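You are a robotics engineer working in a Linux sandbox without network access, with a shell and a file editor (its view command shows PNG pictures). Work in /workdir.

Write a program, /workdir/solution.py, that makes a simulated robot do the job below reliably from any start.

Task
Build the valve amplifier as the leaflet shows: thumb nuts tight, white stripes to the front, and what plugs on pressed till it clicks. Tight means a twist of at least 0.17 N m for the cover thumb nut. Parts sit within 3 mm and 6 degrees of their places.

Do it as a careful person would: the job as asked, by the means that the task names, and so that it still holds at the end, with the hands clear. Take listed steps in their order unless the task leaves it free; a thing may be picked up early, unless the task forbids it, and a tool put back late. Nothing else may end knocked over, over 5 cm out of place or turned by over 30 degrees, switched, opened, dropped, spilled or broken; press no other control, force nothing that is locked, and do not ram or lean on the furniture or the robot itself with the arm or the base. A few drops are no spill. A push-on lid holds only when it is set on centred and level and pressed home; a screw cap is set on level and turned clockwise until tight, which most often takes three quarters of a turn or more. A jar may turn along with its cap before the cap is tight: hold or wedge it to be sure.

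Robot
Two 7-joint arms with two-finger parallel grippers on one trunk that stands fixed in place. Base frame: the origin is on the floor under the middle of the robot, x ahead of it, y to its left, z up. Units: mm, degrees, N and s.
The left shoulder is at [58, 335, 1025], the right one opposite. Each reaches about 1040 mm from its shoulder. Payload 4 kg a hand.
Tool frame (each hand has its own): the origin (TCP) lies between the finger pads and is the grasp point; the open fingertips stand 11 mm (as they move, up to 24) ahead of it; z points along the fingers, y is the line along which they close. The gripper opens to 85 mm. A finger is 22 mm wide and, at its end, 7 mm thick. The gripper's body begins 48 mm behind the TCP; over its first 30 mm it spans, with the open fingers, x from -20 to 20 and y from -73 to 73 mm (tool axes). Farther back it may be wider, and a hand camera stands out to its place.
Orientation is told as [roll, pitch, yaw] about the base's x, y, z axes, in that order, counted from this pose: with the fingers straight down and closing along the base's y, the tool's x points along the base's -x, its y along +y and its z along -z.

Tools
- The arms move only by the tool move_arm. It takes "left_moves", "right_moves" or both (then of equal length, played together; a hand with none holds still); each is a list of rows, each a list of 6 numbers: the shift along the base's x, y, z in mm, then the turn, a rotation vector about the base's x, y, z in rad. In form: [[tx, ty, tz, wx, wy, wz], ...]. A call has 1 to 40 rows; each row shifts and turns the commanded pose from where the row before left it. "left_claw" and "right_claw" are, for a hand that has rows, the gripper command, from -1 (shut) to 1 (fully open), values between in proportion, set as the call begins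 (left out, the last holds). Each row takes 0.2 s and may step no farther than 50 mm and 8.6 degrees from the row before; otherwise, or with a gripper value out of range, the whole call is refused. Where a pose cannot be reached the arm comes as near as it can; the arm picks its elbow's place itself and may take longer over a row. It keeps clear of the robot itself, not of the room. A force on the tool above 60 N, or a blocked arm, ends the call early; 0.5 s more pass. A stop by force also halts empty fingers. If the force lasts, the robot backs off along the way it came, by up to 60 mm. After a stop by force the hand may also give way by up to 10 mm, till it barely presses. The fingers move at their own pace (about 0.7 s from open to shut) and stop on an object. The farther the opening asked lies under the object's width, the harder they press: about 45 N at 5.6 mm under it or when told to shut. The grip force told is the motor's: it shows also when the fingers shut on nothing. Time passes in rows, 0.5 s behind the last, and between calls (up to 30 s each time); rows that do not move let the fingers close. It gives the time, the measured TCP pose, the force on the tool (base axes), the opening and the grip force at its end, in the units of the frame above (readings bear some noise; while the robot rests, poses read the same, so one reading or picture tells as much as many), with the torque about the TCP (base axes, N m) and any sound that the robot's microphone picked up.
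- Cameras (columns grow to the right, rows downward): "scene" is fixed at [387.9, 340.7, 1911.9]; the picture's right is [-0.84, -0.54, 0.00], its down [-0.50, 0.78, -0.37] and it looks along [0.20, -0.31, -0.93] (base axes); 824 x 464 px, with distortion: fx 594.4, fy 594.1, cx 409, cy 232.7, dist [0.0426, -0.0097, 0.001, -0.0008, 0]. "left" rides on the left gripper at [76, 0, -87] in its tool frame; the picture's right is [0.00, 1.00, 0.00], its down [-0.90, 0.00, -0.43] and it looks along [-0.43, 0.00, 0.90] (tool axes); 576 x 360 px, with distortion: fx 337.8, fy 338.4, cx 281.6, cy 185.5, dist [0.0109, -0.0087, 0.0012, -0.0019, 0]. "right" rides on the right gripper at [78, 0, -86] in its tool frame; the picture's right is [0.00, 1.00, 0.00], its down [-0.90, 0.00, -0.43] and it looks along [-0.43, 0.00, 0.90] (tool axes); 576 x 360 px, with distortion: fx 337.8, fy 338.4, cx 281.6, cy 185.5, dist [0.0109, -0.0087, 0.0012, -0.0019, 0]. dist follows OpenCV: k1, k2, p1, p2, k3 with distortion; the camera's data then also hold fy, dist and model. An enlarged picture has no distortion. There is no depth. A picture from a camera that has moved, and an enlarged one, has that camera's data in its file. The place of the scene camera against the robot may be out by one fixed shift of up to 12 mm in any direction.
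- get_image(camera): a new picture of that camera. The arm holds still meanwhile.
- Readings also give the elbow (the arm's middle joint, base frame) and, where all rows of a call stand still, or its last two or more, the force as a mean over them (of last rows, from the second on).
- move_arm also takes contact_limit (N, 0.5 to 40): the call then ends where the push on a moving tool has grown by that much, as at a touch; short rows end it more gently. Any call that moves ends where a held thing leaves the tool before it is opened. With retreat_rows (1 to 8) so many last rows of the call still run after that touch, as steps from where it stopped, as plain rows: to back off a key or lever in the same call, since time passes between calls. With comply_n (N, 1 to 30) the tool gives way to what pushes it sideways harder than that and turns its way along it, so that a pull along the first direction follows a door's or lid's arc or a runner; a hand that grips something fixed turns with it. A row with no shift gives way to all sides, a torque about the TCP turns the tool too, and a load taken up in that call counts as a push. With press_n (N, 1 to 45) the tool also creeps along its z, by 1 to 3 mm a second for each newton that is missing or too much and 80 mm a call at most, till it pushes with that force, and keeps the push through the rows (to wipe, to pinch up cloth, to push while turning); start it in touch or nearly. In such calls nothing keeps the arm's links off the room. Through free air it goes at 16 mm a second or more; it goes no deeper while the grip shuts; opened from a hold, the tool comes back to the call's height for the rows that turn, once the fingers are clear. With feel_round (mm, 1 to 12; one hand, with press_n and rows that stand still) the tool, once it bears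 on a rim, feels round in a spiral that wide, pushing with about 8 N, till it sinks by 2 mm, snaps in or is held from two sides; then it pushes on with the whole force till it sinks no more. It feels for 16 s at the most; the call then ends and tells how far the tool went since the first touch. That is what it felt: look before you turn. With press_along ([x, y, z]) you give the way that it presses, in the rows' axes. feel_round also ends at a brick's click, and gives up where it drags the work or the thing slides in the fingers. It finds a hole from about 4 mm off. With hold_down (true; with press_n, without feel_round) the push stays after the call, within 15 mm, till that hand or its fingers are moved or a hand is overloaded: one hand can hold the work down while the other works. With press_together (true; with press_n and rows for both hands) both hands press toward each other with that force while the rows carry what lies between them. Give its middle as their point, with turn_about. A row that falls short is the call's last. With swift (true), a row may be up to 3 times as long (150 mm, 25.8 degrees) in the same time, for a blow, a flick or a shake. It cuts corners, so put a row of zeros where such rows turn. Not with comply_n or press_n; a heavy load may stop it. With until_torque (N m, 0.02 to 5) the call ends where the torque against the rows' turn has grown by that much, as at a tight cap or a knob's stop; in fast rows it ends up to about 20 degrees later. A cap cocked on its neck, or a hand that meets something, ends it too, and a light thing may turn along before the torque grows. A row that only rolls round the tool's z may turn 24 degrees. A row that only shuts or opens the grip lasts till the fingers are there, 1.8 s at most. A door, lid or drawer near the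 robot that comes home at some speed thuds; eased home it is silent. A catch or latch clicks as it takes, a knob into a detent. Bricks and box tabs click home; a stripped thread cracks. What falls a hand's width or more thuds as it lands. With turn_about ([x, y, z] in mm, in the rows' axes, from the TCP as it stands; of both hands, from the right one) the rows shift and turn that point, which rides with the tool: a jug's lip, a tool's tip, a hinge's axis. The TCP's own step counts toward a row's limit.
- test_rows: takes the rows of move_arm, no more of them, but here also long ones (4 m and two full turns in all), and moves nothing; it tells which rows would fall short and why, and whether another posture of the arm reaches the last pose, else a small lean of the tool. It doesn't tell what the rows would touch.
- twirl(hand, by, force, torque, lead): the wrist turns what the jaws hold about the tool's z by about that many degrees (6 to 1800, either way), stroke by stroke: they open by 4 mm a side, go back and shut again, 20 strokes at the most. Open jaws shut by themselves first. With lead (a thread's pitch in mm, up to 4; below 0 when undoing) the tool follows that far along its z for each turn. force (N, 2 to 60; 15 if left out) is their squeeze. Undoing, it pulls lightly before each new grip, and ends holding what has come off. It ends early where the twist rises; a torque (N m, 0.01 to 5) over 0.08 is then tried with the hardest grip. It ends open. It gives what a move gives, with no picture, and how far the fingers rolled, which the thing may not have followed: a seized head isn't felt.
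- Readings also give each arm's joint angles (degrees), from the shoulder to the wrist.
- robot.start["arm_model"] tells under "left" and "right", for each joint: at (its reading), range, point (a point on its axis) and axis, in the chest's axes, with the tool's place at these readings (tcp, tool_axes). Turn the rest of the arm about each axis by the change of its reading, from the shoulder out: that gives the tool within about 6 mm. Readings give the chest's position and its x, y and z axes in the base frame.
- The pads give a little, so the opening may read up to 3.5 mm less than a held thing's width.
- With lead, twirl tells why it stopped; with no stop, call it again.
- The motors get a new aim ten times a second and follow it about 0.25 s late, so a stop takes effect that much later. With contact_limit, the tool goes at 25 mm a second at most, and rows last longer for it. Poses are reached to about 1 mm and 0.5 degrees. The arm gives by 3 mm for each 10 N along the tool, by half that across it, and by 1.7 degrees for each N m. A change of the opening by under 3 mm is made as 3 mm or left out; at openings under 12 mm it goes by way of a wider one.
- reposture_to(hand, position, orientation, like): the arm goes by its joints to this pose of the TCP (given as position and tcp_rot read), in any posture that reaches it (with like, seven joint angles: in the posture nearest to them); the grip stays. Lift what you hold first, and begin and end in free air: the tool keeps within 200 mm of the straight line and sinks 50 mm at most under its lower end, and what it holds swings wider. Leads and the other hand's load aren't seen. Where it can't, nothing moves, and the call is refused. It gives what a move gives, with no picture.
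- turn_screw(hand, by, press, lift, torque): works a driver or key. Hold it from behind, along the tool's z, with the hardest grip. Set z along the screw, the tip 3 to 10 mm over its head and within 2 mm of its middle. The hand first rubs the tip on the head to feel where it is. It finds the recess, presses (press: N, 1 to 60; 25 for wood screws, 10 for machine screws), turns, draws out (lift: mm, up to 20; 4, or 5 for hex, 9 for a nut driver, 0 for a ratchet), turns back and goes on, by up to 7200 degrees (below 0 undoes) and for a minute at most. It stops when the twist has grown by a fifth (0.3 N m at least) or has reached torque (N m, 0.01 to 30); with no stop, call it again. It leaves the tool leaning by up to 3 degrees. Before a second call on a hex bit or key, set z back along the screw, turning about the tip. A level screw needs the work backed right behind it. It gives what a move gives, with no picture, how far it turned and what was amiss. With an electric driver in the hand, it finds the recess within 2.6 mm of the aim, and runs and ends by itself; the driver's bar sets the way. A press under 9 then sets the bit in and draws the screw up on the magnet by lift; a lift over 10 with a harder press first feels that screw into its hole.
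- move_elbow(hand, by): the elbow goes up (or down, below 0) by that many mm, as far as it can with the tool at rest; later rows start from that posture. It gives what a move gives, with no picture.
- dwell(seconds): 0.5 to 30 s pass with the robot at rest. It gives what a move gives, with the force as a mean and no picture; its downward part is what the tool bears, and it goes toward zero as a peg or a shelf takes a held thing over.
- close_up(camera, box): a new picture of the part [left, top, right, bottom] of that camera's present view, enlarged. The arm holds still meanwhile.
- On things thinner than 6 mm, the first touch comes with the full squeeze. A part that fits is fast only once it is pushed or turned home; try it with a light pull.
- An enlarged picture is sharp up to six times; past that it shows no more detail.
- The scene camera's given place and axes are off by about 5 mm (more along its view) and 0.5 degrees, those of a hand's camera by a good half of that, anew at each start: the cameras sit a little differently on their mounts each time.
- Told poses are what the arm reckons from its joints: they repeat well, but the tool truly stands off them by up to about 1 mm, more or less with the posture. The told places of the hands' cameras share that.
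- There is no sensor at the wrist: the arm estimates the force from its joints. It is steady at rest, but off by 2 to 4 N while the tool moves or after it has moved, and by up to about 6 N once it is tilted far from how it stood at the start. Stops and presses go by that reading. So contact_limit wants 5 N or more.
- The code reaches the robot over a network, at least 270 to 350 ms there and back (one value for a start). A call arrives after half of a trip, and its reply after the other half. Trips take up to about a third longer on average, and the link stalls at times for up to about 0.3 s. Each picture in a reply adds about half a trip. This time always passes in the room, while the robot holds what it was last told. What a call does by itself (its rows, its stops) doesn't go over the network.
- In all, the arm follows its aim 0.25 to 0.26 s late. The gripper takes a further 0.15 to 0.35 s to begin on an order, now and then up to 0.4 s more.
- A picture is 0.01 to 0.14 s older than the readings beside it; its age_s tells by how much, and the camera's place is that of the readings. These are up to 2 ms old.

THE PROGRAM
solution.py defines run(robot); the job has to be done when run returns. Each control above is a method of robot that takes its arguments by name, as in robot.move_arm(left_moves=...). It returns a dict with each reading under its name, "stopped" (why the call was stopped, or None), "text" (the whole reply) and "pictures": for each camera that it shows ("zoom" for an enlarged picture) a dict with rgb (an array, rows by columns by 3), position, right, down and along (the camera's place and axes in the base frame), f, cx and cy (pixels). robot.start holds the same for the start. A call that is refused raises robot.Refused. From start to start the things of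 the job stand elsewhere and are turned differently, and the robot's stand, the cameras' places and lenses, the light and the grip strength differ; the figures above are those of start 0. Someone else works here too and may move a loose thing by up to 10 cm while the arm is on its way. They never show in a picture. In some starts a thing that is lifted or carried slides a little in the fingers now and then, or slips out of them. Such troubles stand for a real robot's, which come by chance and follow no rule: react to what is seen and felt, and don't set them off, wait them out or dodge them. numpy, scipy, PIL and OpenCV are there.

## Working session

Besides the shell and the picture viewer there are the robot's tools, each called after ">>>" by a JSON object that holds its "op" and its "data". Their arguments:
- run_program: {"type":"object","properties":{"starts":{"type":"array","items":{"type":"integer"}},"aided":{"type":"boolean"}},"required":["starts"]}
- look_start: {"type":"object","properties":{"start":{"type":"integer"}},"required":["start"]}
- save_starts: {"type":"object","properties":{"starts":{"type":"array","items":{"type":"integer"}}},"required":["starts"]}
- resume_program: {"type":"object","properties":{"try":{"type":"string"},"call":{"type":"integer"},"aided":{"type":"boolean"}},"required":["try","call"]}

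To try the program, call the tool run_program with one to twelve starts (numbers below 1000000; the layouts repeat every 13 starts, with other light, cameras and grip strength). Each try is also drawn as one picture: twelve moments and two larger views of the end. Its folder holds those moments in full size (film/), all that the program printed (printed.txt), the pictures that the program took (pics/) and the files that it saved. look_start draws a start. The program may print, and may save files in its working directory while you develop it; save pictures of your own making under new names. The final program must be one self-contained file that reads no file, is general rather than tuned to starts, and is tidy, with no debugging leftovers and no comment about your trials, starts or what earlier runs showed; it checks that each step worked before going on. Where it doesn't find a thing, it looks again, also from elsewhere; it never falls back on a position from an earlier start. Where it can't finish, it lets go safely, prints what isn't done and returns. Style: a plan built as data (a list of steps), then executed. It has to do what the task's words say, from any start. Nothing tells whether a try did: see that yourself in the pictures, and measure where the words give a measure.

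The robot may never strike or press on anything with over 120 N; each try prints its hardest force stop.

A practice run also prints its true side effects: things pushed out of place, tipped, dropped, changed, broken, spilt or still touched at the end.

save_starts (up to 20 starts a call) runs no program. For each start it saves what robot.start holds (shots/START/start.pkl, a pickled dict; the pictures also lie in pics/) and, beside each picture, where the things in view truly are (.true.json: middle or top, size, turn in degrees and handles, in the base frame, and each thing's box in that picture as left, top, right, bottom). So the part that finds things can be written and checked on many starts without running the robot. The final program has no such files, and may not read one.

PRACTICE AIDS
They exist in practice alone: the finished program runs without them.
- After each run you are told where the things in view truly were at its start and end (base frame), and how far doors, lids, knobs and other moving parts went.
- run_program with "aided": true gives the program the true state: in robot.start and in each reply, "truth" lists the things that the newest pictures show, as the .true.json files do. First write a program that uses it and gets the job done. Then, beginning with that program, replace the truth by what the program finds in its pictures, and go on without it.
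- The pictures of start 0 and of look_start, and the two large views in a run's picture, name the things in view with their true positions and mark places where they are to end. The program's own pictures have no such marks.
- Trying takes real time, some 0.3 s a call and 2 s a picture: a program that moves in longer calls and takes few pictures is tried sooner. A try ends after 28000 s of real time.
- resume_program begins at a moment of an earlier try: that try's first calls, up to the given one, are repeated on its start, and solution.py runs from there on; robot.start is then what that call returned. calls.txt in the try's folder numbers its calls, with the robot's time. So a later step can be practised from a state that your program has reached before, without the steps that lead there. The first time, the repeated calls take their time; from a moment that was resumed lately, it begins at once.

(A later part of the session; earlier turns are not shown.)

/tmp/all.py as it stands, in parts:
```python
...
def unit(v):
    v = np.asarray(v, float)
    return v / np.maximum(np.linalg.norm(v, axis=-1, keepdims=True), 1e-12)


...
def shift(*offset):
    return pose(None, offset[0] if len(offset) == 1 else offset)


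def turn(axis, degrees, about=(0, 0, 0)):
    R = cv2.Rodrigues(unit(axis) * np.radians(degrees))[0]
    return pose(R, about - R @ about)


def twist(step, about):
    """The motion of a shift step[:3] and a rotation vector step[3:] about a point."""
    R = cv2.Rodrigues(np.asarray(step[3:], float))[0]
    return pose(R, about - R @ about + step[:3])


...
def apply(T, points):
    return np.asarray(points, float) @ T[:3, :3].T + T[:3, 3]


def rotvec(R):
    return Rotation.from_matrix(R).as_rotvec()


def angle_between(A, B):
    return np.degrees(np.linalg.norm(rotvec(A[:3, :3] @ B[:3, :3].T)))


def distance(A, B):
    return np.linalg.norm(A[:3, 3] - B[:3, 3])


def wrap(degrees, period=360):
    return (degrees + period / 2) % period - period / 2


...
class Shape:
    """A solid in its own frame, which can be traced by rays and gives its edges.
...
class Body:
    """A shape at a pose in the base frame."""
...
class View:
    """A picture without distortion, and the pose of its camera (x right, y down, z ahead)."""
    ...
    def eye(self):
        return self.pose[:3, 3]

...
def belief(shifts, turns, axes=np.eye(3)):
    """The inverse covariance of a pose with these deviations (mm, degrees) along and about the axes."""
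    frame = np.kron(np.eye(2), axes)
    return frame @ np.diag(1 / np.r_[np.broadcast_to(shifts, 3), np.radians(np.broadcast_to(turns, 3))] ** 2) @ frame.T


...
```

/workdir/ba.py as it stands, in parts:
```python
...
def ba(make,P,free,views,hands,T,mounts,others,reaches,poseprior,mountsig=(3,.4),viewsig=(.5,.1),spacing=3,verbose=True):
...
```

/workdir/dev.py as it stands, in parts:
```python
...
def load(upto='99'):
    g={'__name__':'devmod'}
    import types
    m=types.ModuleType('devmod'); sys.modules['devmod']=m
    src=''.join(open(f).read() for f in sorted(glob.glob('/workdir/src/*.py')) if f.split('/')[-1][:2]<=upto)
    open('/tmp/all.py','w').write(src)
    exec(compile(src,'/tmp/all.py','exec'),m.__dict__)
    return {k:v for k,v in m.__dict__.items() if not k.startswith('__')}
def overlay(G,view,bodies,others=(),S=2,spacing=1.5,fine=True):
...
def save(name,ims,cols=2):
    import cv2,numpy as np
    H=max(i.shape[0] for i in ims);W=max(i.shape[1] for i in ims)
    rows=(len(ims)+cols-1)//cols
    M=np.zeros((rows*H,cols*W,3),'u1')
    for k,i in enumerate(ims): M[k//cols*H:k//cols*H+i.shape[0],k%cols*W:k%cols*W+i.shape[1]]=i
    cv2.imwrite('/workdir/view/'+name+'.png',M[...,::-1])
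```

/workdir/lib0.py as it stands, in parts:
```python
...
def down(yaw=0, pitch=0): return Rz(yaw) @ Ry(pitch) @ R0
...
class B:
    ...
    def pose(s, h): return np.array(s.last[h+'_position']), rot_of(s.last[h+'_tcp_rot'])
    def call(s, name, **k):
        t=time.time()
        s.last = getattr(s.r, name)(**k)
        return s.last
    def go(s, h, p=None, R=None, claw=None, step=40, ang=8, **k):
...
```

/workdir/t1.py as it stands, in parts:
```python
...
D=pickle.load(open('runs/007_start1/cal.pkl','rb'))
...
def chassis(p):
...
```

View /workdir/view/a.png

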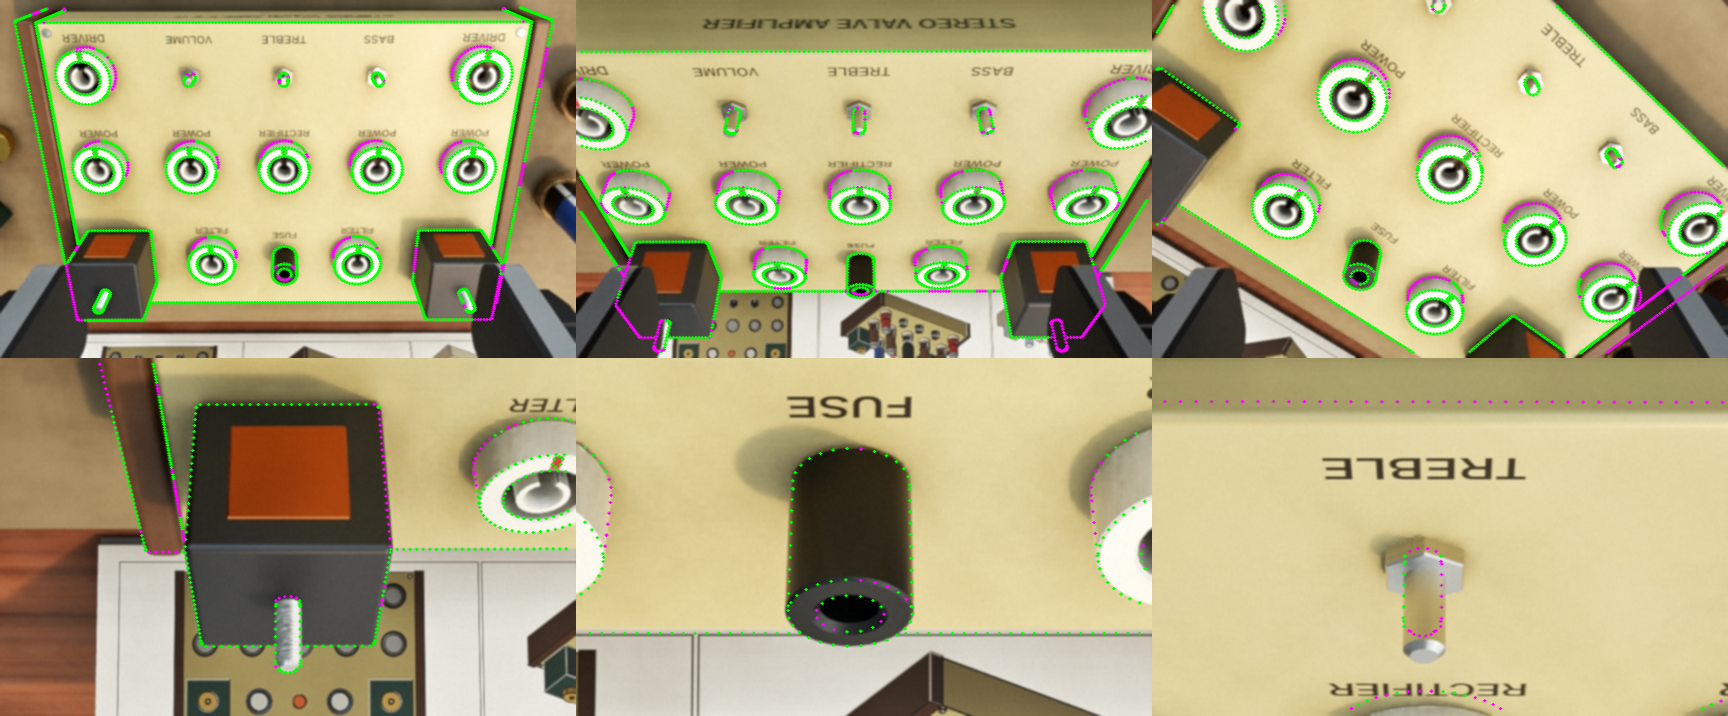

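```bash
cd /workdir; cat > t2.py <<'EOF'
from ba import *
exec(open('t1.py').read().split("ground=")[0].split("from ba import *")[1])
ground=Body(Shape(boxes=[((520,-400,750),(850,380,761),'mat','mat')]),np.eye(4))
P0.update(hs=12,ro=16.5,rg=10.3,dx=61,ym=-12,yb=62,yf=-74,xb=52,xt=118,yt=62,wt=22.5,ht=43.5,W=149.7,Dp=104.7,fy=62,fh=23,fr=8.6,px=58,py=-72,sr=3,stud=61,ch=0.2,cd=106,m0=11.7,m1=15.7,ph=16,pr=3,hh=50,fi=4.7)
T0=shift(700,-20,811)@turn(Z,-90)
idx=list(range(22))+[30,31,32]
views=[View(D[i]['pic']) for i in idx]; hands=[D[i]['hand'] for i in idx]
mounts=pickle.load(open('data/mounts1.pkl','rb'))
P,T,loc=ba(chassis,P0,[],views,hands,T0,mounts,lambda v:[ground],(2,2,1.5,1),belief(10,2))
P,T,loc=ba(chassis,P0,'yt wt ht xt fy fh fr px py ph pr stud ch cd Dp W fi'.split(),views,hands,T,mounts,lambda v:[ground],(1.5,1.5,1,1,.7,.7),belief(10,2))
for h,m in mounts.items(): print(h,m[:3].round(2),np.degrees(m[3:]).round(2))
print(loc[-1])
pickle.dump(mounts,open('data/mounts1.pkl','wb'))
S=chassis(P); ab=apply(T,S.middle)
ims=[overlay(G,views[k],[Body(S,twist(loc[k],ab)@T)],[ground],1,1) for k in (24,)]
def g_(p): return type('g',(),p)
def valve(col):
    def make(p):
        g=g_(p)
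        return Shape([((0,0),(g.Rr,-g.Hr,'wood',g.Rr,0,'wood top',g.r,0,col,g.r,g.h,col,g.rg,g.h,'glass',g.rg,g.H-g.d3,'mirror',g.r3,g.H-g.d2,'mirror',g.r2,g.H-g.d1,'mirror',g.r1,g.H,'mirror',0,g.H))],marks=[((-g.sw,-g.r-.1,1),(g.sw,-g.r,g.h-1),'stripe')])
    return make
def cap(p):
    g=g_(p)
    return Shape([((0,0),(g.Rr,-g.Hr,'wood',g.Rr,0,'wood top',g.r,0,'black',g.r,g.h,'blue',g.rg,g.h+.1,'blue',g.rg,g.H-g.d1,'blue',g.r2,g.H,'blue',g.r1,g.H,'lid',0,g.H))],marks=[((-g.sw,-g.r-.1,1),(g.sw,-g.r,g.H-4),'stripe')])
def nut(p):
    g=g_(p); return Shape([((0,0),(g.r,g.z0,'brass side',g.r,g.h,'brass',g.ri,g.h,'hole',0,g.h))])
def knob(p):
    g=g_(p); return Shape([((0,0),(g.r,0,'black',g.r,g.h-1,'iron',g.r-1,g.h,'iron',0,g.h))],marks=[((-g.sw,-g.r-.1,g.z0),(g.sw,-g.r,g.h-1),'stripe'),((-g.sw,-g.y1,g.h),(g.sw,-g.y0,g.h+.05),'stripe')])
def cover(p):
    g=g_(p); return Shape([((0,0),(g.r,g.h+.05,'hole',0,g.h+.05))],[((-g.w,-g.w,0),(g.w,g.w,g.h),'green','green top')])
V=dict(Rr=18,Hr=15,r=15.3,h=22,rg=14.5,H=76,d3=11,r3=12.5,d2=5,r2=8,d1=1.5,r1=2,sw=1.5)
for name,make,P0,ids,T0 in (('power',valve('brown'),V,[24,25,26],shift(575,265,777)@turn(Z,-120)),('driver',valve('red'),{**V,'H':56},[25,24],shift(575,195,777)@turn(Z,-125)),
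   ('rect',valve('black'),{**V,'H':90,'rg':18,'r3':15.5,'d3':14,'d2':6,'r2':10},[22,23],shift(735,335,777)@turn(Z,-65)),
   ('cap',cap,dict(Rr=18,Hr=15,r=15.3,h=22,rg=15.3,H=58,d1=1.5,r2=13.8,r1=12,sw=1.5),[26,24],shift(575,335,777)@turn(Z,-115)),
   ('nut',nut,dict(r=12,z0=0,h=10,ri=3.5),[27,29],shift(690,-303,761)),('knob',knob,dict(r=13,h=19,sw=1.1,z0=1,y1=12,y0=2),[28],shift(539,-320,761)@turn(Z,-92)),
   ('cover',cover,dict(w=28,h=49,r=4),[29,27],shift(745,-277,761)@turn(Z,-58))):
    views=[View(D[i]['pic']) for i in ids]; hands=[D[i]['hand'] for i in ids]; m=dict(mounts)
    print(name)
    P,T,loc=ba(make,P0,list(P0),views,hands,T0,m,lambda v:[ground],(2,2,2,1.5,1,1,.7,.7),belief([.3,.3,.05 if name in('knob','cover','nut') else .3],[.01,.01,2]),mountsig=(.01,.001),viewsig=(.3,.03),spacing=1.5)
    S=make(P); ims.append(overlay(G,views[0],[Body(S,twist(loc[0],apply(T,S.middle))@T)],[ground],1,1))
save('a',ims,3)
EOF
python3 t2.py
```

```text
{}
[699.76 -20.05 810.61] -90.08 0.11 [0.82 0.67 0.75 0.74 0.58 0.71 0.7  0.74 0.74 0.74 0.73 0.83 0.68 0.74
 0.78 0.61 0.72 0.75 0.77 0.78 0.78 0.75 0.8  0.81 0.7 ]
{'yt': '62.78~0.04', 'wt': '22.39~0.02', 'ht': '43.35~0.09', 'xt': '118.36~0.03', 'fy': '62.47~0.06', 'fh': '22.58~0.09', 'fr': '8.67~0.02', 'px': '58.07~0.04', 'py': '-71.81~0.03', 'ph': '16.54~0.10', 'pr': '2.82~0.02', 'stud': '60.90~0.14', 'ch': '0.28~0.05', 'cd': '105.83~0.11', 'Dp': '104.80~0.03', 'W': '149.56~0.02', 'fi': '4.65~0.07'}
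[699.67 -19.98 810.43] -90.12 0.07 [0.84 0.74 0.77 0.77 0.65 0.75 0.74 0.78 0.78 0.78 0.79 0.84 0.74 0.77
 0.82 0.65 0.76 0.83 0.82 0.83 0.82 0.8  0.74 0.84 0.68]
left [2.49 2.12 3.68] [-0.06 -0.06 -0.27]
right [2.04 0.57 2.01] [0.1  0.04 0.08]
[-2.89739914e-01  4.07581874e-02  5.66342044e-02 -1.86202235e-04
 -5.14732980e-04  1.16876441e-04]
power
{'Rr': '17.89~0.05', 'Hr': '14.86~2.99', 'r': '15.33~0.04', 'h': '22.25~0.16', 'rg': '14.15~0.09', 'H': '80.09~0.16', 'd3': '13.02~0.27', 'r3': '11.54~0.17', 'd2': '7.37~0.24', 'r2': '5.50~0.34', 'd1': '1.32~0.25', 'r1': '0.06~0.18', 'sw': '2.05~0.05'}
[571.65 262.49 773.55] -120.66 0.01 [0.75 0.74 0.8 ]
driver
{'Rr': '17.86~0.06', 'Hr': '15.17~2.99', 'r': '15.30~0.05', 'h': '22.28~0.16', 'rg': '13.20~0.10', 'H': '59.08~0.95', 'd3': '12.96~1.00', 'r3': '10.34~0.19', 'd2': '4.12~1.00', 'r2': '9.13~0.16', 'd1': '1.77~0.96', 'r1': '1.01~2.60', 'sw': '2.05~0.05'}
[571.47 192.2  773.16] -125.55 0.0 [0.77 0.7 ]
rect
{'Rr': '18.10~0.07', 'Hr': '13.46~0.32', 'r': '15.27~0.09', 'h': '22.32~2.99', 'rg': '18.07~0.08', 'H': '93.98~1.34', 'd3': '14.00~1.34', 'r3': '14.84~0.22', 'd2': '6.30~1.35', 'r2': '9.81~1.37', 'd1': '1.62~0.58', 'r1': '2.32~2.99', 'sw': '2.08~0.11'}
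[731.47 334.6  774.95] -65.06 0.04 [0.81 0.84]
cap
{'Rr': '17.94~0.05', 'Hr': '12.74~0.45', 'r': '15.32~0.05', 'h': '23.56~0.21', 'rg': '14.85~0.04', 'H': '61.00~0.10', 'd1': '2.45~0.22', 'r2': '13.30~0.18', 'r1': '13.54~0.18', 'sw': '1.96~0.04'}
[573.07 333.02 773.11] -114.33 0.07 [0.76 0.74]
nut
{'r': '12.30~0.13', 'z0': '-0.06~0.47', 'h': '8.54~0.46', 'ri': '4.92~0.35'}
[ 689.99 -304.97  761.  ] 0.0 0.0 [0.21 0.  ]
knob
{'r': '13.13~0.05', 'h': '18.69~0.12', 'sw': '1.12~0.05', 'z0': '1.27~0.39', 'y1': '12.31~0.59', 'y0': '1.52~0.55'}
[ 539.16 -321.89  761.01] -91.87 0.0 [0.97]
cover
{'w': '28.20~0.05', 'h': '48.90~0.10', 'r': '4.51~0.10'}
[ 745.83 -278.73  761.01] -58.19 0.03 [0.96 1.  ]
```

View /workdir/view/a.png

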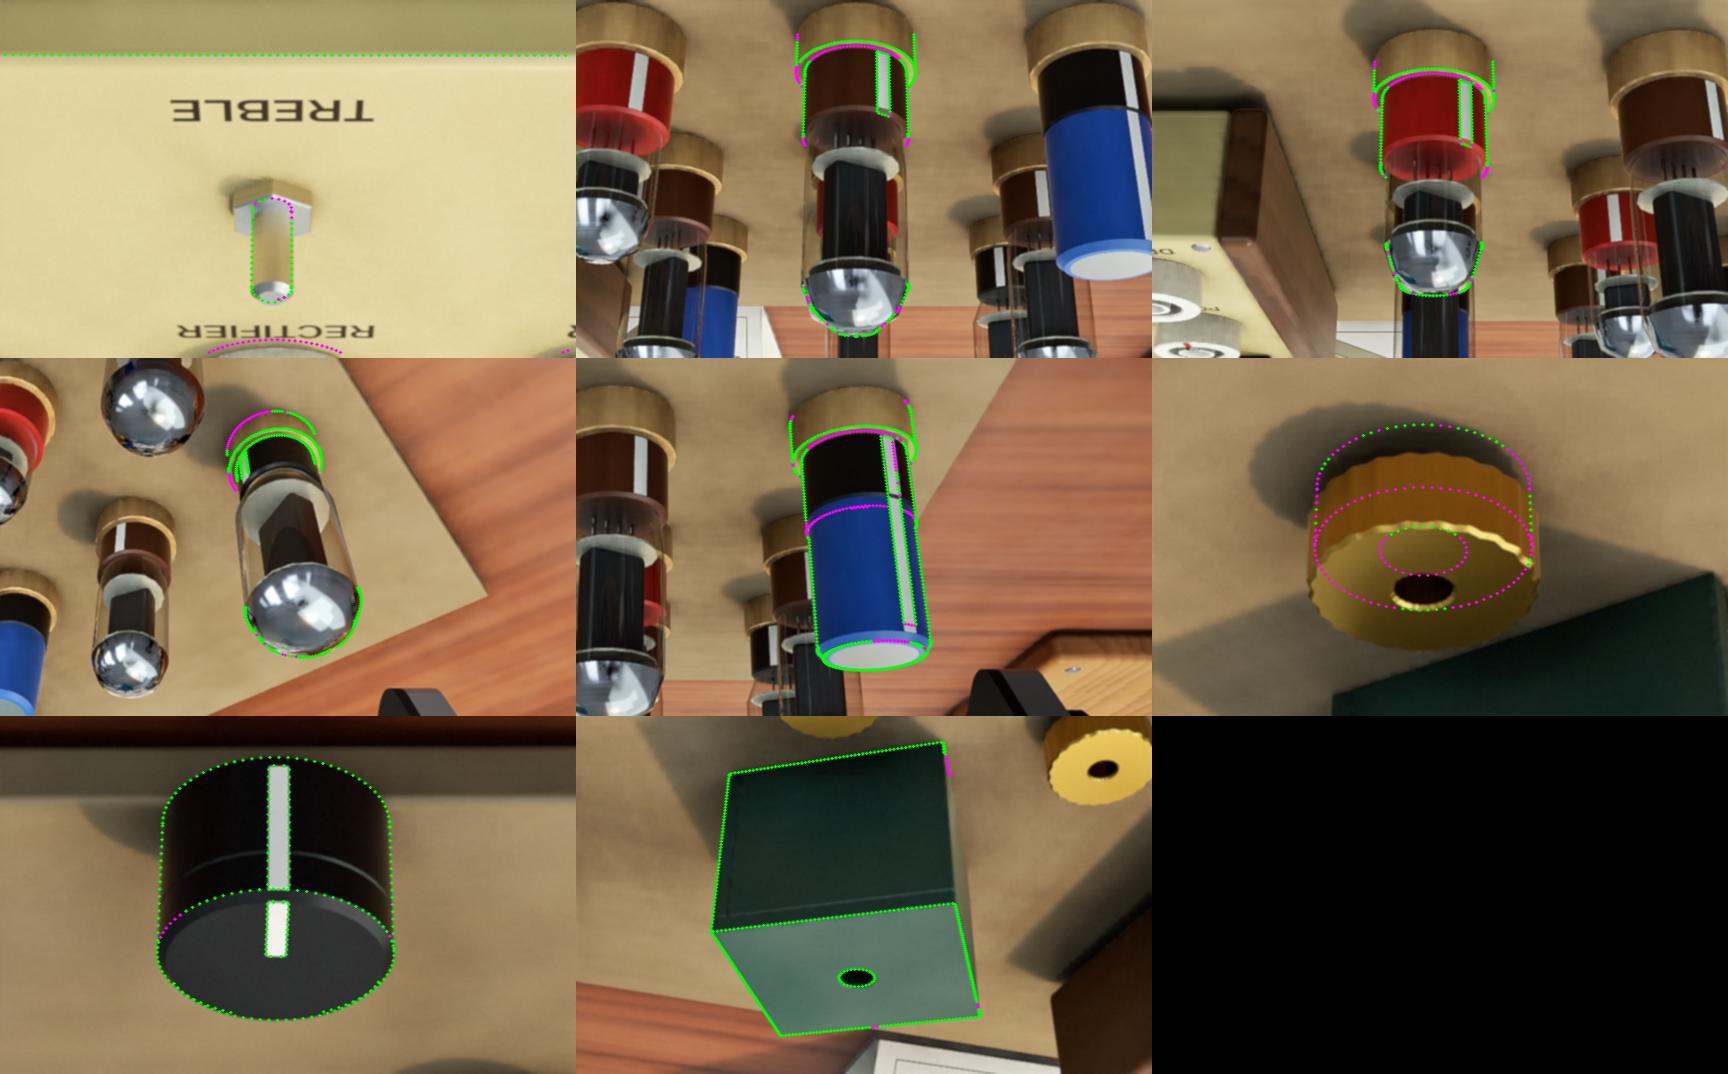

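```bash
cd /workdir
cat > t3.py <<'EOF'
from dev import *
G=load(); globals().update(G)
s=pickle.load(open('shots/1/start.pkl','rb'))
for h in ('left','right'):
    m=s['arm_model'][h]; P=np.array(m['point']);A=np.array(m['axis']); T=pose(np.array(m['tool_axes']).T,m['tcp'])
    for i in range(6,-1,-1):
        M=turn(A[i],-m['at'][i],P[i]); P[i+1:]=apply(M,P[i+1:]); A[i+1:]=A[i+1:]@M[:3,:3].T; T=M@T
    print(h,P.round(1),A.round(2),T.round(2),sep='\n')
D=pickle.load(open('runs/007_start1/cal.pkl','rb'))
EOF
python3 t3.py
cat > solution.py <<'EOF'
exec(open('/workdir/lib0.py').read())
def run(robot):
    b=B(robot)
    for rows in ([[100,0,-100,0,0,0]],[[100,0,0,0,0,0],[400,0,0,0,0,0]],[[100,-50,-100,0,0,0],[0,0,0,0,0,1.5]],[[100,-50,-100,0,0,0],[0,0,0,0,0,-4.5]],[[-300,100,-100,0,0,0]]):
        t=time.time(); r=robot.test_rows(right_moves=rows); print(rows,time.time()-t,{k:v for k,v in r.items() if k!='truth'})
    t=time.time()
    r=robot.reposture_to(hand='right',position=[480,-300,1050],orientation=[0,0,0],like=[-40,40,-70,80,-130,-90,-30])
    print(time.time()-t,r['text'])
    r=robot.move_elbow(hand='right',by=-100); print(r['time'],r['right_joint angles'],r['right_elbow'])
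    b.last=r
    for p,R in (([650,-300,950],down()),([650,-100,950],down(0,-20)),([650,-100,950],down(90,0)),([600,-400,950],down(-90,0)),([500,-300,1050],down())):
        t=time.time();r=b.go('right',p,R); print(time.time()-t,r['time'],r['right_position'],r['right_tcp_rot'],r['right_joint angles'],r['right_elbow'])
    r=b.call('dwell',seconds=1);print(r['text'])
EOF
```

```text
left
[[  60.   330.  -128.4]
 [  60.   335.4    0. ]
 [  60.1  341.8  210.4]
 [  60.   335.3  420.7]
 [  60.   329.   629.2]
 [  60.   328.8  735.1]
 [  60.   328.6  902.6]]
[[ 0.  0. -1.]
 [-0.  1.  0.]
 [ 0. -0.  1.]
 [-0.  1.  0.]
 [ 0. -0.  1.]
 [-0.  1.  0.]
 [ 0.  0.  1.]]
[[-1.00000e+00  0.00000e+00  0.00000e+00  6.00500e+01]
 [-0.00000e+00 -1.00000e+00  0.00000e+00  3.28600e+02]
 [ 0.00000e+00  0.00000e+00  1.00000e+00  1.04458e+03]
 [ 0.00000e+00  0.00000e+00  0.00000e+00  1.00000e+00]]
right
[[  60.  -330.  -128.4]
 [  60.  -335.4    0. ]
 [  60.  -341.7  210.4]
 [  60.  -335.3  420.8]
 [  60.  -329.   629.3]
 [  60.  -328.8  735.2]
 [  60.  -328.7  902.6]]
[[ 0.  0.  1.]
 [-0.  1.  0.]
 [ 0.  0. -1.]
 [ 0.  1.  0.]
 [ 0.  0. -1.]
 [ 0.  1.  0.]
 [ 0.  0. -1.]]
[[-1.00000e+00 -0.00000e+00 -0.00000e+00  6.00700e+01]
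 [ 0.00000e+00 -1.00000e+00 -0.00000e+00 -3.28610e+02]
 [-0.00000e+00 -0.00000e+00  1.00000e+00  1.04465e+03]
 [ 0.00000e+00  0.00000e+00  0.00000e+00  1.00000e+00]]
```

>>> {"op": "run_program", "data": {"starts": [1], "aided": true}}

```text
start 1: the program ran to its end; ended at 36 s after 13 calls; force stops 0; side effects: none; picture: runs/008_start1/film.png
truly, at the start (base frame, mm): amplifier chassis middle [700.0, -20.0, 816.0], turned -90.0 degrees; transformer cover middle [745.0, -277.0, 785.0], turned -58.0 degrees; transformer cover middle [784.0, -387.0, 785.0], turned -73.0 degrees; rectifier valve middle [735.0, 335.0, 815.0], turned -65.0 degrees; power valve middle [575.0, 265.0, 808.0], turned -120.0 degrees; power valve middle [655.0, 335.0, 808.0], turned -80.0 degrees; power valve middle [655.0, 195.0, 808.0], turned -50.0 degrees; power valve middle [735.0, 265.0, 808.0], turned -105.0 degrees; driver valve middle [575.0, 195.0, 798.0], turned -125.0 degrees; driver valve middle [655.0, 265.0, 798.0], turned -70.0 degrees; filter capacitor middle [735.0, 195.0, 799.0], turned -60.0 degrees; filter capacitor middle [575.0, 335.0, 799.0], turned -115.0 degrees; cover thumb nut middle [690.0, -235.0, 768.0], turned -90.0 degrees; cover thumb nut middle [690.0, -303.0, 768.0], turned -90.0 degrees; fuse carrier middle [813.0, -491.0, 759.0], turned 154.0 degrees; pointer knob middle [539.0, -320.0, 770.0], turned -92.0 degrees
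truly, at the end (base frame, mm): amplifier chassis middle [700.0, -20.0, 816.0], turned -90.0 degrees; transformer cover middle [745.0, -277.0, 785.0], turned -58.0 degrees; transformer cover middle [784.0, -387.0, 785.0], turned -73.0 degrees; rectifier valve middle [735.0, 335.0, 815.0], turned -65.0 degrees; power valve middle [575.0, 265.0, 808.0], turned -120.0 degrees; power valve middle [655.0, 335.0, 808.0], turned -80.0 degrees; power valve middle [655.0, 195.0, 808.0], turned -50.0 degrees; power valve middle [735.0, 265.0, 808.0], turned -105.0 degrees; driver valve middle [575.0, 195.0, 798.0], turned -125.0 degrees; driver valve middle [655.0, 265.0, 798.0], turned -70.0 degrees; filter capacitor middle [735.0, 195.0, 799.0], turned -60.0 degrees; filter capacitor middle [575.0, 335.0, 799.0], turned -115.0 degrees; cover thumb nut middle [690.0, -235.0, 768.0], turned -90.0 degrees; cover thumb nut middle [690.0, -303.0, 768.0], turned -90.0 degrees; fuse carrier middle [813.0, -491.0, 759.0], turned 154.0 degrees; pointer knob middle [539.0, -320.0, 770.0], turned -92.0 degrees
, [0, 0, 0, 0, 0, -4.5]] 0.29673075675964355 {'stopped': None, 'text': 'every row is in reach', 'every row is in reach': '', 'pictures': {}}
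[[-300, 100, -100, 0, 0, 0]] 0.31200742721557617 {'stopped': None, 'text': 'every row is in reach', 'every row is in reach': '', 'pictures': {}}
9.635153770446777 time: 15.5
left_position: [439.8, 134.4, 1061.4]
left_tcp_rot: [0.0, 0.0, -0.1]
left_force: [0.5, 0.4, 0.0]
left_wrist_torque: [-0.4, 0.06, 0.22]
left_width: 85.3
left_grasp_force: 0.0
left_joint angles: [3.6, 19.5, -33.5, 83.4, 10.8, 80.3, 142.7]
left_elbow: [197.0, 328.0, 1423.1]
right_position: [479.8, -299.9, 1050.0]
right_tcp_rot: [-0.2, 0.2, 0.3]
right_force: [-0.1, -0.4, 0.2]
right_wrist_torque: [0.01, -0.01, -0.06]
right_width: 85.3
right_grasp_force: 0.1
right_joint angles: [-40.4, 34.4, -77.0, 85.5, -146.4, -86.7, -36.0]
right_elbow: [231.1, -488.9, 1375.3]
chest position: [-0.1, -0.0, 1024.8]
chest axes: [[1.0, 0.0, 0.0], [0.0, 1.0, 0.0], [0.0, 0.0, 1.0]]
17.6 [-39.4, 53.1, -103.3, 85.7, -126.8, -103.3, -55.2] [309.0, -550.9, 1282.2]
1.3835372924804688 19.6 [649.5, -300.5, 950.3] [-0.1, 0.2, -0.1] [-23.0, 65.6, -86.1, 59.4, -113.1, -99.2, -37.5] [405.9, -489.0, 1204.9]
1.3895936012268066 21.7 [650.5, -99.5, 949.9] [0.1, -20.3, 0.2] [-7.7, 61.0, -82.2, 76.1, -101.3, -82.0, -67.5] [420.1, -388.9, 1234.1]
2.4249162673950195 25.1 [649.5, -99.6, 950.3] [0.0, 0.1, 90.0] [1.8, 69.2, -88.6, 45.5, -106.0, -103.6, 41.0] [450.8, -329.1, 1179.9]
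3.5454471111297607 30.6 [599.0, -401.7, 950.3] [0.1, 0.0, -90.4] [-38.6, 55.8, -74.5, 72.2, -127.1, -87.8, -118.5] [322.8, -553.1, 1267.1]
2.7480111122131348 34.0 [501.1, -299.1, 1050.4] [-0.1, -0.2, 0.5] [-37.7, 51.8, -98.8, 81.8, -127.2, -101.9, -50.7] [311.0, -539.9, 1290.1]
time: 35.9
left_position: [439.7, 134.6, 1061.4]
left_tcp_rot: [0.0, 0.0, -0.1]
left_force: [-0.1, -0.4, 0.1]
left_mean force: [-0.08, -0.39, 0.08]
left_wrist_torque: [-0.14, -0.04, 0.19]
left_width: 85.3
left_grasp_force: 0.1
left_joint angles: [3.5, 19.5, -33.5, 83.4, 10.8, 80.3, 142.7]
left_elbow: [197.0, 328.0, 1423.1]
right_position: [501.3, -299.5, 1050.1]
right_tcp_rot: [0.0, -0.1, 0.4]
right_force: [-1.7, 0.8, -0.9]
right_mean force: [-1.6, 0.8, -0.82]
right_wrist_torque: [-0.3, -0.19, 0.06]
right_width: 85.3
right_grasp_force: 0.0
right_joint angles: [-37.7, 51.9, -98.8, 81.7, -127.2, -102.0, -50.7]
right_elbow: [311.0, -539.9, 1288.9]
chest position: [-0.1, -0.0, 1024.8]
chest axes: [[1.0, 0.0, 0.0], [0.0, 1.0, 0.0], [0.0, 0.0, 1.0]]
```

```bash
cd /workdir; head -4 runs/008_start1/printed.txt | cut -c1-700
```

```text
[[100, 0, -100, 0, 0, 0]] 0.26083874702453613 {'stopped': None, 'text': 'every row is in reach', 'every row is in reach': '', 'pictures': {}}
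[[100, 0, 0, 0, 0, 0], [400, 0, 0, 0, 0, 0]] 0.46564316749572754 {'stopped': None, 'text': 'right hand would fall short: row 2 (row 2: joint 6 at its end (1 is at the shoulder); short by 279.0 mm and 0.0 degrees; no clear posture reaches the last pose from here)', 'right hand would fall short': 'row 2 (row 2: joint 6 at its end (1 is at the shoulder); short by 279.0 mm and 0.0 degrees; no clear posture reaches the last pose from here)', 'pictures': {}}
[[100, -50, -100, 0, 0, 0], [0, 0, 0, 0, 0, 1.5]] 0.4619252681732178 {'stopped': None, 'text': 'right hand would fall short: row 2 (row 2: joint 6, 7 at its end (1 is at the shoulder); short by 2.0 mm and 23.0 degrees; another posture of the arm reaches the last pose)', 'right hand would fall short': 'row 2 (row 2: joint 6, 7 at its end (1 is at the shoulder); short by 2.0 mm and 23.0 degrees; another posture of the arm reaches the last pose)', 'pictures': {}}
[[100, -50, -100, 0, 0, 0], [0, 0, 0, 0, 0, -4.5]] 0.29673075675964355 {'stopped': None, 'text': 'every row is in reach', 'every row is in reach': '', 'pictures': {}}
```

```bash
cd /workdir; cat > src/50_arm.py <<'EOF'


# ---------------------------------------------------------------------------
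# The arms' kinematics
# ---------------------------------------------------------------------------

FINGERS_DOWN = np.diag([-1.0, 1.0, -1.0])


def tool_pose(position, yaw=0.0, tilt=0.0):
    """Fingers down, then tilted so that the wrist comes over to the camera's side, then turned."""
    return shift(position) @ turn(Z, yaw) @ turn(Y, -tilt) @ pose(FINGERS_DOWN)


def blend(A, B, long_way=False, step=45.0, step_angle=8.2):
    """Evenly spaced poses from A (left out) to B."""
    w = rotvec(B[:3, :3] @ A[:3, :3].T)
    swing = np.zeros(3)
    if long_way:
        swing = -np.sign(w[2]) * 2 * np.pi * Z
    count = max(1, int(np.ceil(max(distance(A, B) / step, np.degrees(np.linalg.norm(w + swing)) / step_angle))))
    return [pose(cv2.Rodrigues(s * swing)[0] @ cv2.Rodrigues(s * w)[0] @ A[:3, :3], A[:3, 3] + s * (B[:3, 3] - A[:3, 3]))
            for s in np.arange(1, count + 1) / count]


def euler_zyz(R):
    """Both sets of z-y-z angles (degrees) of these rotations, along a new first axis."""
    a = np.stack([np.arctan2(R[..., 1, 2], R[..., 0, 2]), np.arccos(np.clip(R[..., 2, 2], -1, 1)),
                  np.arctan2(R[..., 2, 1], -R[..., 2, 0])], -1)
    return np.degrees(np.stack([a, a * [1, -1, 1] + [np.pi, 0, np.pi]]))


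class Kinematics:
    """A seven-joint arm: ball shoulder, elbow, ball wrist."""

    def __init__(self, model, chest):
        self.points, self.axes = apply(chest, model["point"]), np.array(model["axis"]) @ chest[:3, :3].T
        self.tool = chest @ pose(np.transpose(model["tool_axes"]), model["tcp"])
        for i in reversed(range(7)):  # undo the joints, which leaves the arm stretched upward
            back = turn(self.axes[i], -model["at"][i], self.points[i])
            self.points[i + 1:] = apply(back, self.points[i + 1:])
            self.axes[i + 1:] = self.axes[i + 1:] @ back[:3, :3].T
            self.tool = back @ self.tool
        self.signs = np.sign(self.axes.sum(1))
        self.limits = np.array(model["range"], float)
        self.shoulder = self.points[1]
        self.upper, self.fore, self.hand = np.diff([*self.points[[1, 3, 5], 2], self.tool[2, 3]])

    def forward(self, q):
        """The tool's pose, the Jacobian (mm and rad per rad) and the elbow at these joint angles."""
        T, points, axes = np.eye(4), np.zeros((7, 3)), np.zeros((7, 3))
        for i in range(7):
            points[i], axes[i] = apply(T, self.points[i]), T[:3, :3] @ self.axes[i]
            T = T @ turn(self.axes[i], q[i], self.points[i])
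        T = T @ self.tool
        return T, np.vstack([np.cross(axes, T[:3, 3] - points).T, axes.T]), points[3]

    def ease(self, q, elbow):
        """How far (degrees) a posture is from joint stops, a straight elbow or wrist, and the table."""
        stops = np.minimum(q - self.limits[:, 0], self.limits[:, 1] - q).min(-1)
        return np.minimum.reduce([stops, q[..., 3] - 12, np.abs(q[..., 5]) - 4, (elbow[..., 2] - 1020) / 5])

    def follow(self, q, path):
        """The joint angles at the end of a path that is followed with the least motion, and the least ease."""
        q, least = np.array(q, float), np.inf
        weights = np.r_[1, 1, 1, 300, 300, 300]
        for goal in path:
            for _ in range(6):
                T, J, elbow = self.forward(q)
                error = weights * np.r_[goal[:3, 3] - T[:3, 3], rotvec(goal[:3, :3] @ T[:3, :3].T)]
                if np.linalg.norm(error) < 1.5:
                    break
                J = J * weights[:, None]
                q += np.degrees(J.T @ np.linalg.solve(J @ J.T + 100 * np.eye(6), error))
            else:
                return q, -90.0
            least = min(least, self.ease(q, elbow))
        return q, least

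    def postures(self, goals):
        """For each goal: joint angles for a range of elbow places and both wrist flips, and their ease."""
        goals = np.asarray(goals)
        to_wrist = goals[:, :3, 3] - self.hand * goals[:, :3, 2] - self.shoulder
        span = np.linalg.norm(to_wrist, axis=1)[:, None, None]
        line = unit(to_wrist)[:, None]
        side = unit(np.cross(Z, line))
        swivel = np.radians(np.arange(-84, 85, 12))[:, None]
        out = np.cross(line, side) * np.cos(swivel) + side * np.sin(swivel)
        cosine = np.clip((span ** 2 + self.upper ** 2 - self.fore ** 2) / (2 * span * self.upper), -1, 1)
        upper = line * cosine + out * np.sqrt(1 - cosine ** 2)
        fore = unit(to_wrist[:, None] - self.upper * upper)
        hinge = np.cross(out, line)
        frame = [np.stack([np.cross(hinge, link), hinge, link], -1) for link in (upper, fore)]
        bend = np.degrees(np.arccos(np.clip(np.sum(upper * fore, -1), -1, 1)))[..., None]
        wrist = euler_zyz(frame[1].swapaxes(-1, -2) @ (goals[:, :3, :3] @ self.tool[:3, :3].T)[:, None])
        trunk = np.concatenate([euler_zyz(frame[0])[0], bend], -1)
        q = wrap(np.concatenate([np.stack([trunk, trunk]), wrist], -1) * self.signs)
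        return q, self.ease(q, np.stack([self.shoulder + self.upper * upper] * 2))
EOF
cat > t3.py <<'EOF'
from dev import *
G=load(); globals().update(G)
s=pickle.load(open('shots/1/start.pkl','rb'))
K=Kinematics(s['arm_model']['right'],pose(np.transpose(s['chest axes']),s['chest position']))
q=[-39.4, 53.1, -103.3, 85.7, -126.8, -103.3, -55.2]
T=K.forward(q)[0]; print(T.round(2))
for p,yaw,tilt,ref in (([650,-300,950],0,0,[-23.0, 65.6, -86.1, 59.4, -113.1, -99.2, -37.5]),([650,-100,950],0,20,[-7.7, 61.0, -82.2, 76.1, -101.3, -82.0, -67.5]),([650,-100,950],90,0,[1.8, 69.2, -88.6, 45.5, -106.0, -103.6, 41.0]),([600,-400,950],-89.9,0,[-38.6, 55.8, -74.5, 72.2, -127.1, -87.8, -118.5]),([500,-300,1050],0,0,[-37.7, 51.8, -98.8, 81.8, -127.2, -101.9, -50.7])):
    B=tool_pose(p,yaw,tilt); t=time.time()
    q,e=K.follow(q,blend(T,B)); T=B; print(q.round(1),round(e,1),(q-ref).round(1),time.time()-t)
    Q,E=K.postures([B]); i=np.unravel_index(E.argmax(),E.shape); print('   best',Q[i].round(0),E[i].round(1),distance(K.forward(Q[i])[0],B).round(1),angle_between(K.forward(Q[i])[0],B).round(2)); q=ref
np.set_printoptions(linewidth=200)
for tilt in (0,10,20,30,45):
  for yaw in (-90,0,45,90,180):
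    print(tilt,yaw,[K.postures([tool_pose(p,yaw,tilt)])[1].max((1,2)).round(0).astype(int).tolist() for p in ([762,-138,885],[762,98,885],[762,-20,860],[790,-295,810],[825,-382,810],[628,38,850],[545,-226,790])])
EOF
python3 t3.py
```

```text
[[-1.00000e+00  0.00000e+00  0.00000e+00  4.80060e+02]
 [ 0.00000e+00  1.00000e+00 -0.00000e+00 -3.00230e+02]
 [-0.00000e+00 -0.00000e+00 -1.00000e+00  1.04964e+03]
 [ 0.00000e+00  0.00000e+00  0.00000e+00  1.00000e+00]]
[ -23.1   67.   -89.1   59.5 -110.5 -100.7  -38.2] 14.4 [-0.1  1.4 -3.   0.1  2.6 -1.5 -0.7] 0.004225015640258789
   best [ 27.  53.  60.  61. 136. -87.  22.] 30.3 12.5 0.06
[  -7.5   61.   -82.2   75.8 -101.5  -82.3  -67.5] 22.3 [ 0.2  0.   0.  -0.3 -0.2 -0.3 -0. ] 0.003650665283203125
   best [ -0.  45. -51.  77.  52.  63. 122.] 52.9 10.1 0.05
[   1.6   69.4  -89.2   45.7 -105.7 -103.7   41. ] 13.3 [-0.2  0.2 -0.6  0.2  0.3 -0.1 -0. ] 0.005644798278808594
   best [  22.   50.    0.   46.   -0.   84. -112.] 33.4 6.5 0.06
[ -38.1   55.5  -73.7   71.9 -127.7  -87.5 -117.7] 14.0 [ 0.5 -0.3  0.8 -0.3 -0.6  0.3  0.8] 0.010168075561523438
   best [-7. 36.  0. 73.  0. 70. 97.] 46.6 6.5 0.06
[ -37.7   52.8 -100.1   81.9 -126.4 -102.9  -51.9] 14.1 [ 0.   1.  -1.3  0.1  0.8 -1.  -1.2] 0.0051877498626708984
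   best [ 49.  37.  80.  83. 144. -90.  29.] 27.3 16.9 0.06
0 -90 [[-12, -12], [-12, -12], [-12, -12], [-12, -12], [-12, -12], [27, 27], [50, 45]]
0 0 [[-12, -12], [-12, -12], [-12, -12], [-12, -12], [-12, -12], [27, 27], [45, 45]]
0 45 [[-12, -12], [-12, -12], [-12, -12], [-12, -12], [-12, -12], [26, 27], [50, 45]]
0 90 [[-12, -12], [-12, -12], [-12, -12], [-12, -12], [-12, -12], [27, 27], [50, 45]]
0 180 [[-12, -12], [-12, -12], [-12, -12], [-12, -12], [-12, -12], [27, 27], [50, 45]]
10 -90 [[-12, -12], [-12, -12], [-12, -12], [-12, -12], [-12, -12], [9, 9], [52, 40]]
10 0 [[25, 25], [-12, -12], [-8, -8], [21, 32], [13, 13], [45, 40], [39, 39]]
10 45 [[23, 23], [-12, -12], [-4, -4], [25, 25], [-12, -12], [35, 40], [41, 41]]
10 90 [[-12, -12], [-12, -12], [-12, -12], [-12, -12], [-12, -12], [39, 39], [48, 47]]
10 180 [[-12, -12], [-12, -12], [-12, -12], [-12, -12], [-12, -12], [-12, -12], [56, 41]]
20 -90 [[-12, -12], [-12, -12], [-12, -12], [-12, -12], [-12, -12], [-12, -12], [55, 33]]
20 0 [[41, 45], [-12, -12], [30, 30], [32, 40], [25, 35], [50, 48], [29, 29]]
20 45 [[42, 42], [-12, -12], [32, 32], [41, 39], [21, 21], [44, 48], [32, 32]]
20 90 [[8, 8], [-12, -12], [-12, -12], [-12, -12], [-12, -12], [48, 43], [47, 42]]
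20 180 [[-12, -12], [-12, -12], [-12, -12], [-12, -12], [-12, -12], [-12, -12], [43, 33]]
30 -90 [[-12, -12], [-12, -12], [-12, -12], [-12, -12], [-12, -12], [-12, -12], [53, 30]]
30 0 [[45, 45], [18, 18], [45, 45], [37, 37], [35, 35], [49, 49], [20, 20]]
30 45 [[48, 48], [30, 30], [43, 43], [44, 44], [35, 35], [45, 45], [25, 25]]
30 90 [[15, 15], [-12, -12], [4, 4], [-12, -12], [-12, -12], [50, 48], [47, 38]]
30 180 [[-12, -12], [-12, -12], [-12, -12], [-12, -12], [-12, -12], [-12, -12], [27, 20]]
45 -90 [[-12, -12], [-12, -12], [-12, -12], [-12, -12], [-12, -12], [-12, -12], [42, 32]]
45 0 [[44, 44], [40, 40], [43, 43], [36, 36], [34, 34], [48, 48], [8, 8]]
45 45 [[49, 49], [36, 36], [43, 43], [43, 43], [37, 37], [43, 43], [17, 17]]
45 90 [[20, 20], [-12, -12], [18, 18], [-12, -12], [-12, -12], [49, 49], [49, 38]]
45 180 [[-21, -21], [-17, -17], [-18, -18], [-18, -18], [-18, -18], [-15, -15], [0, 0]]
```

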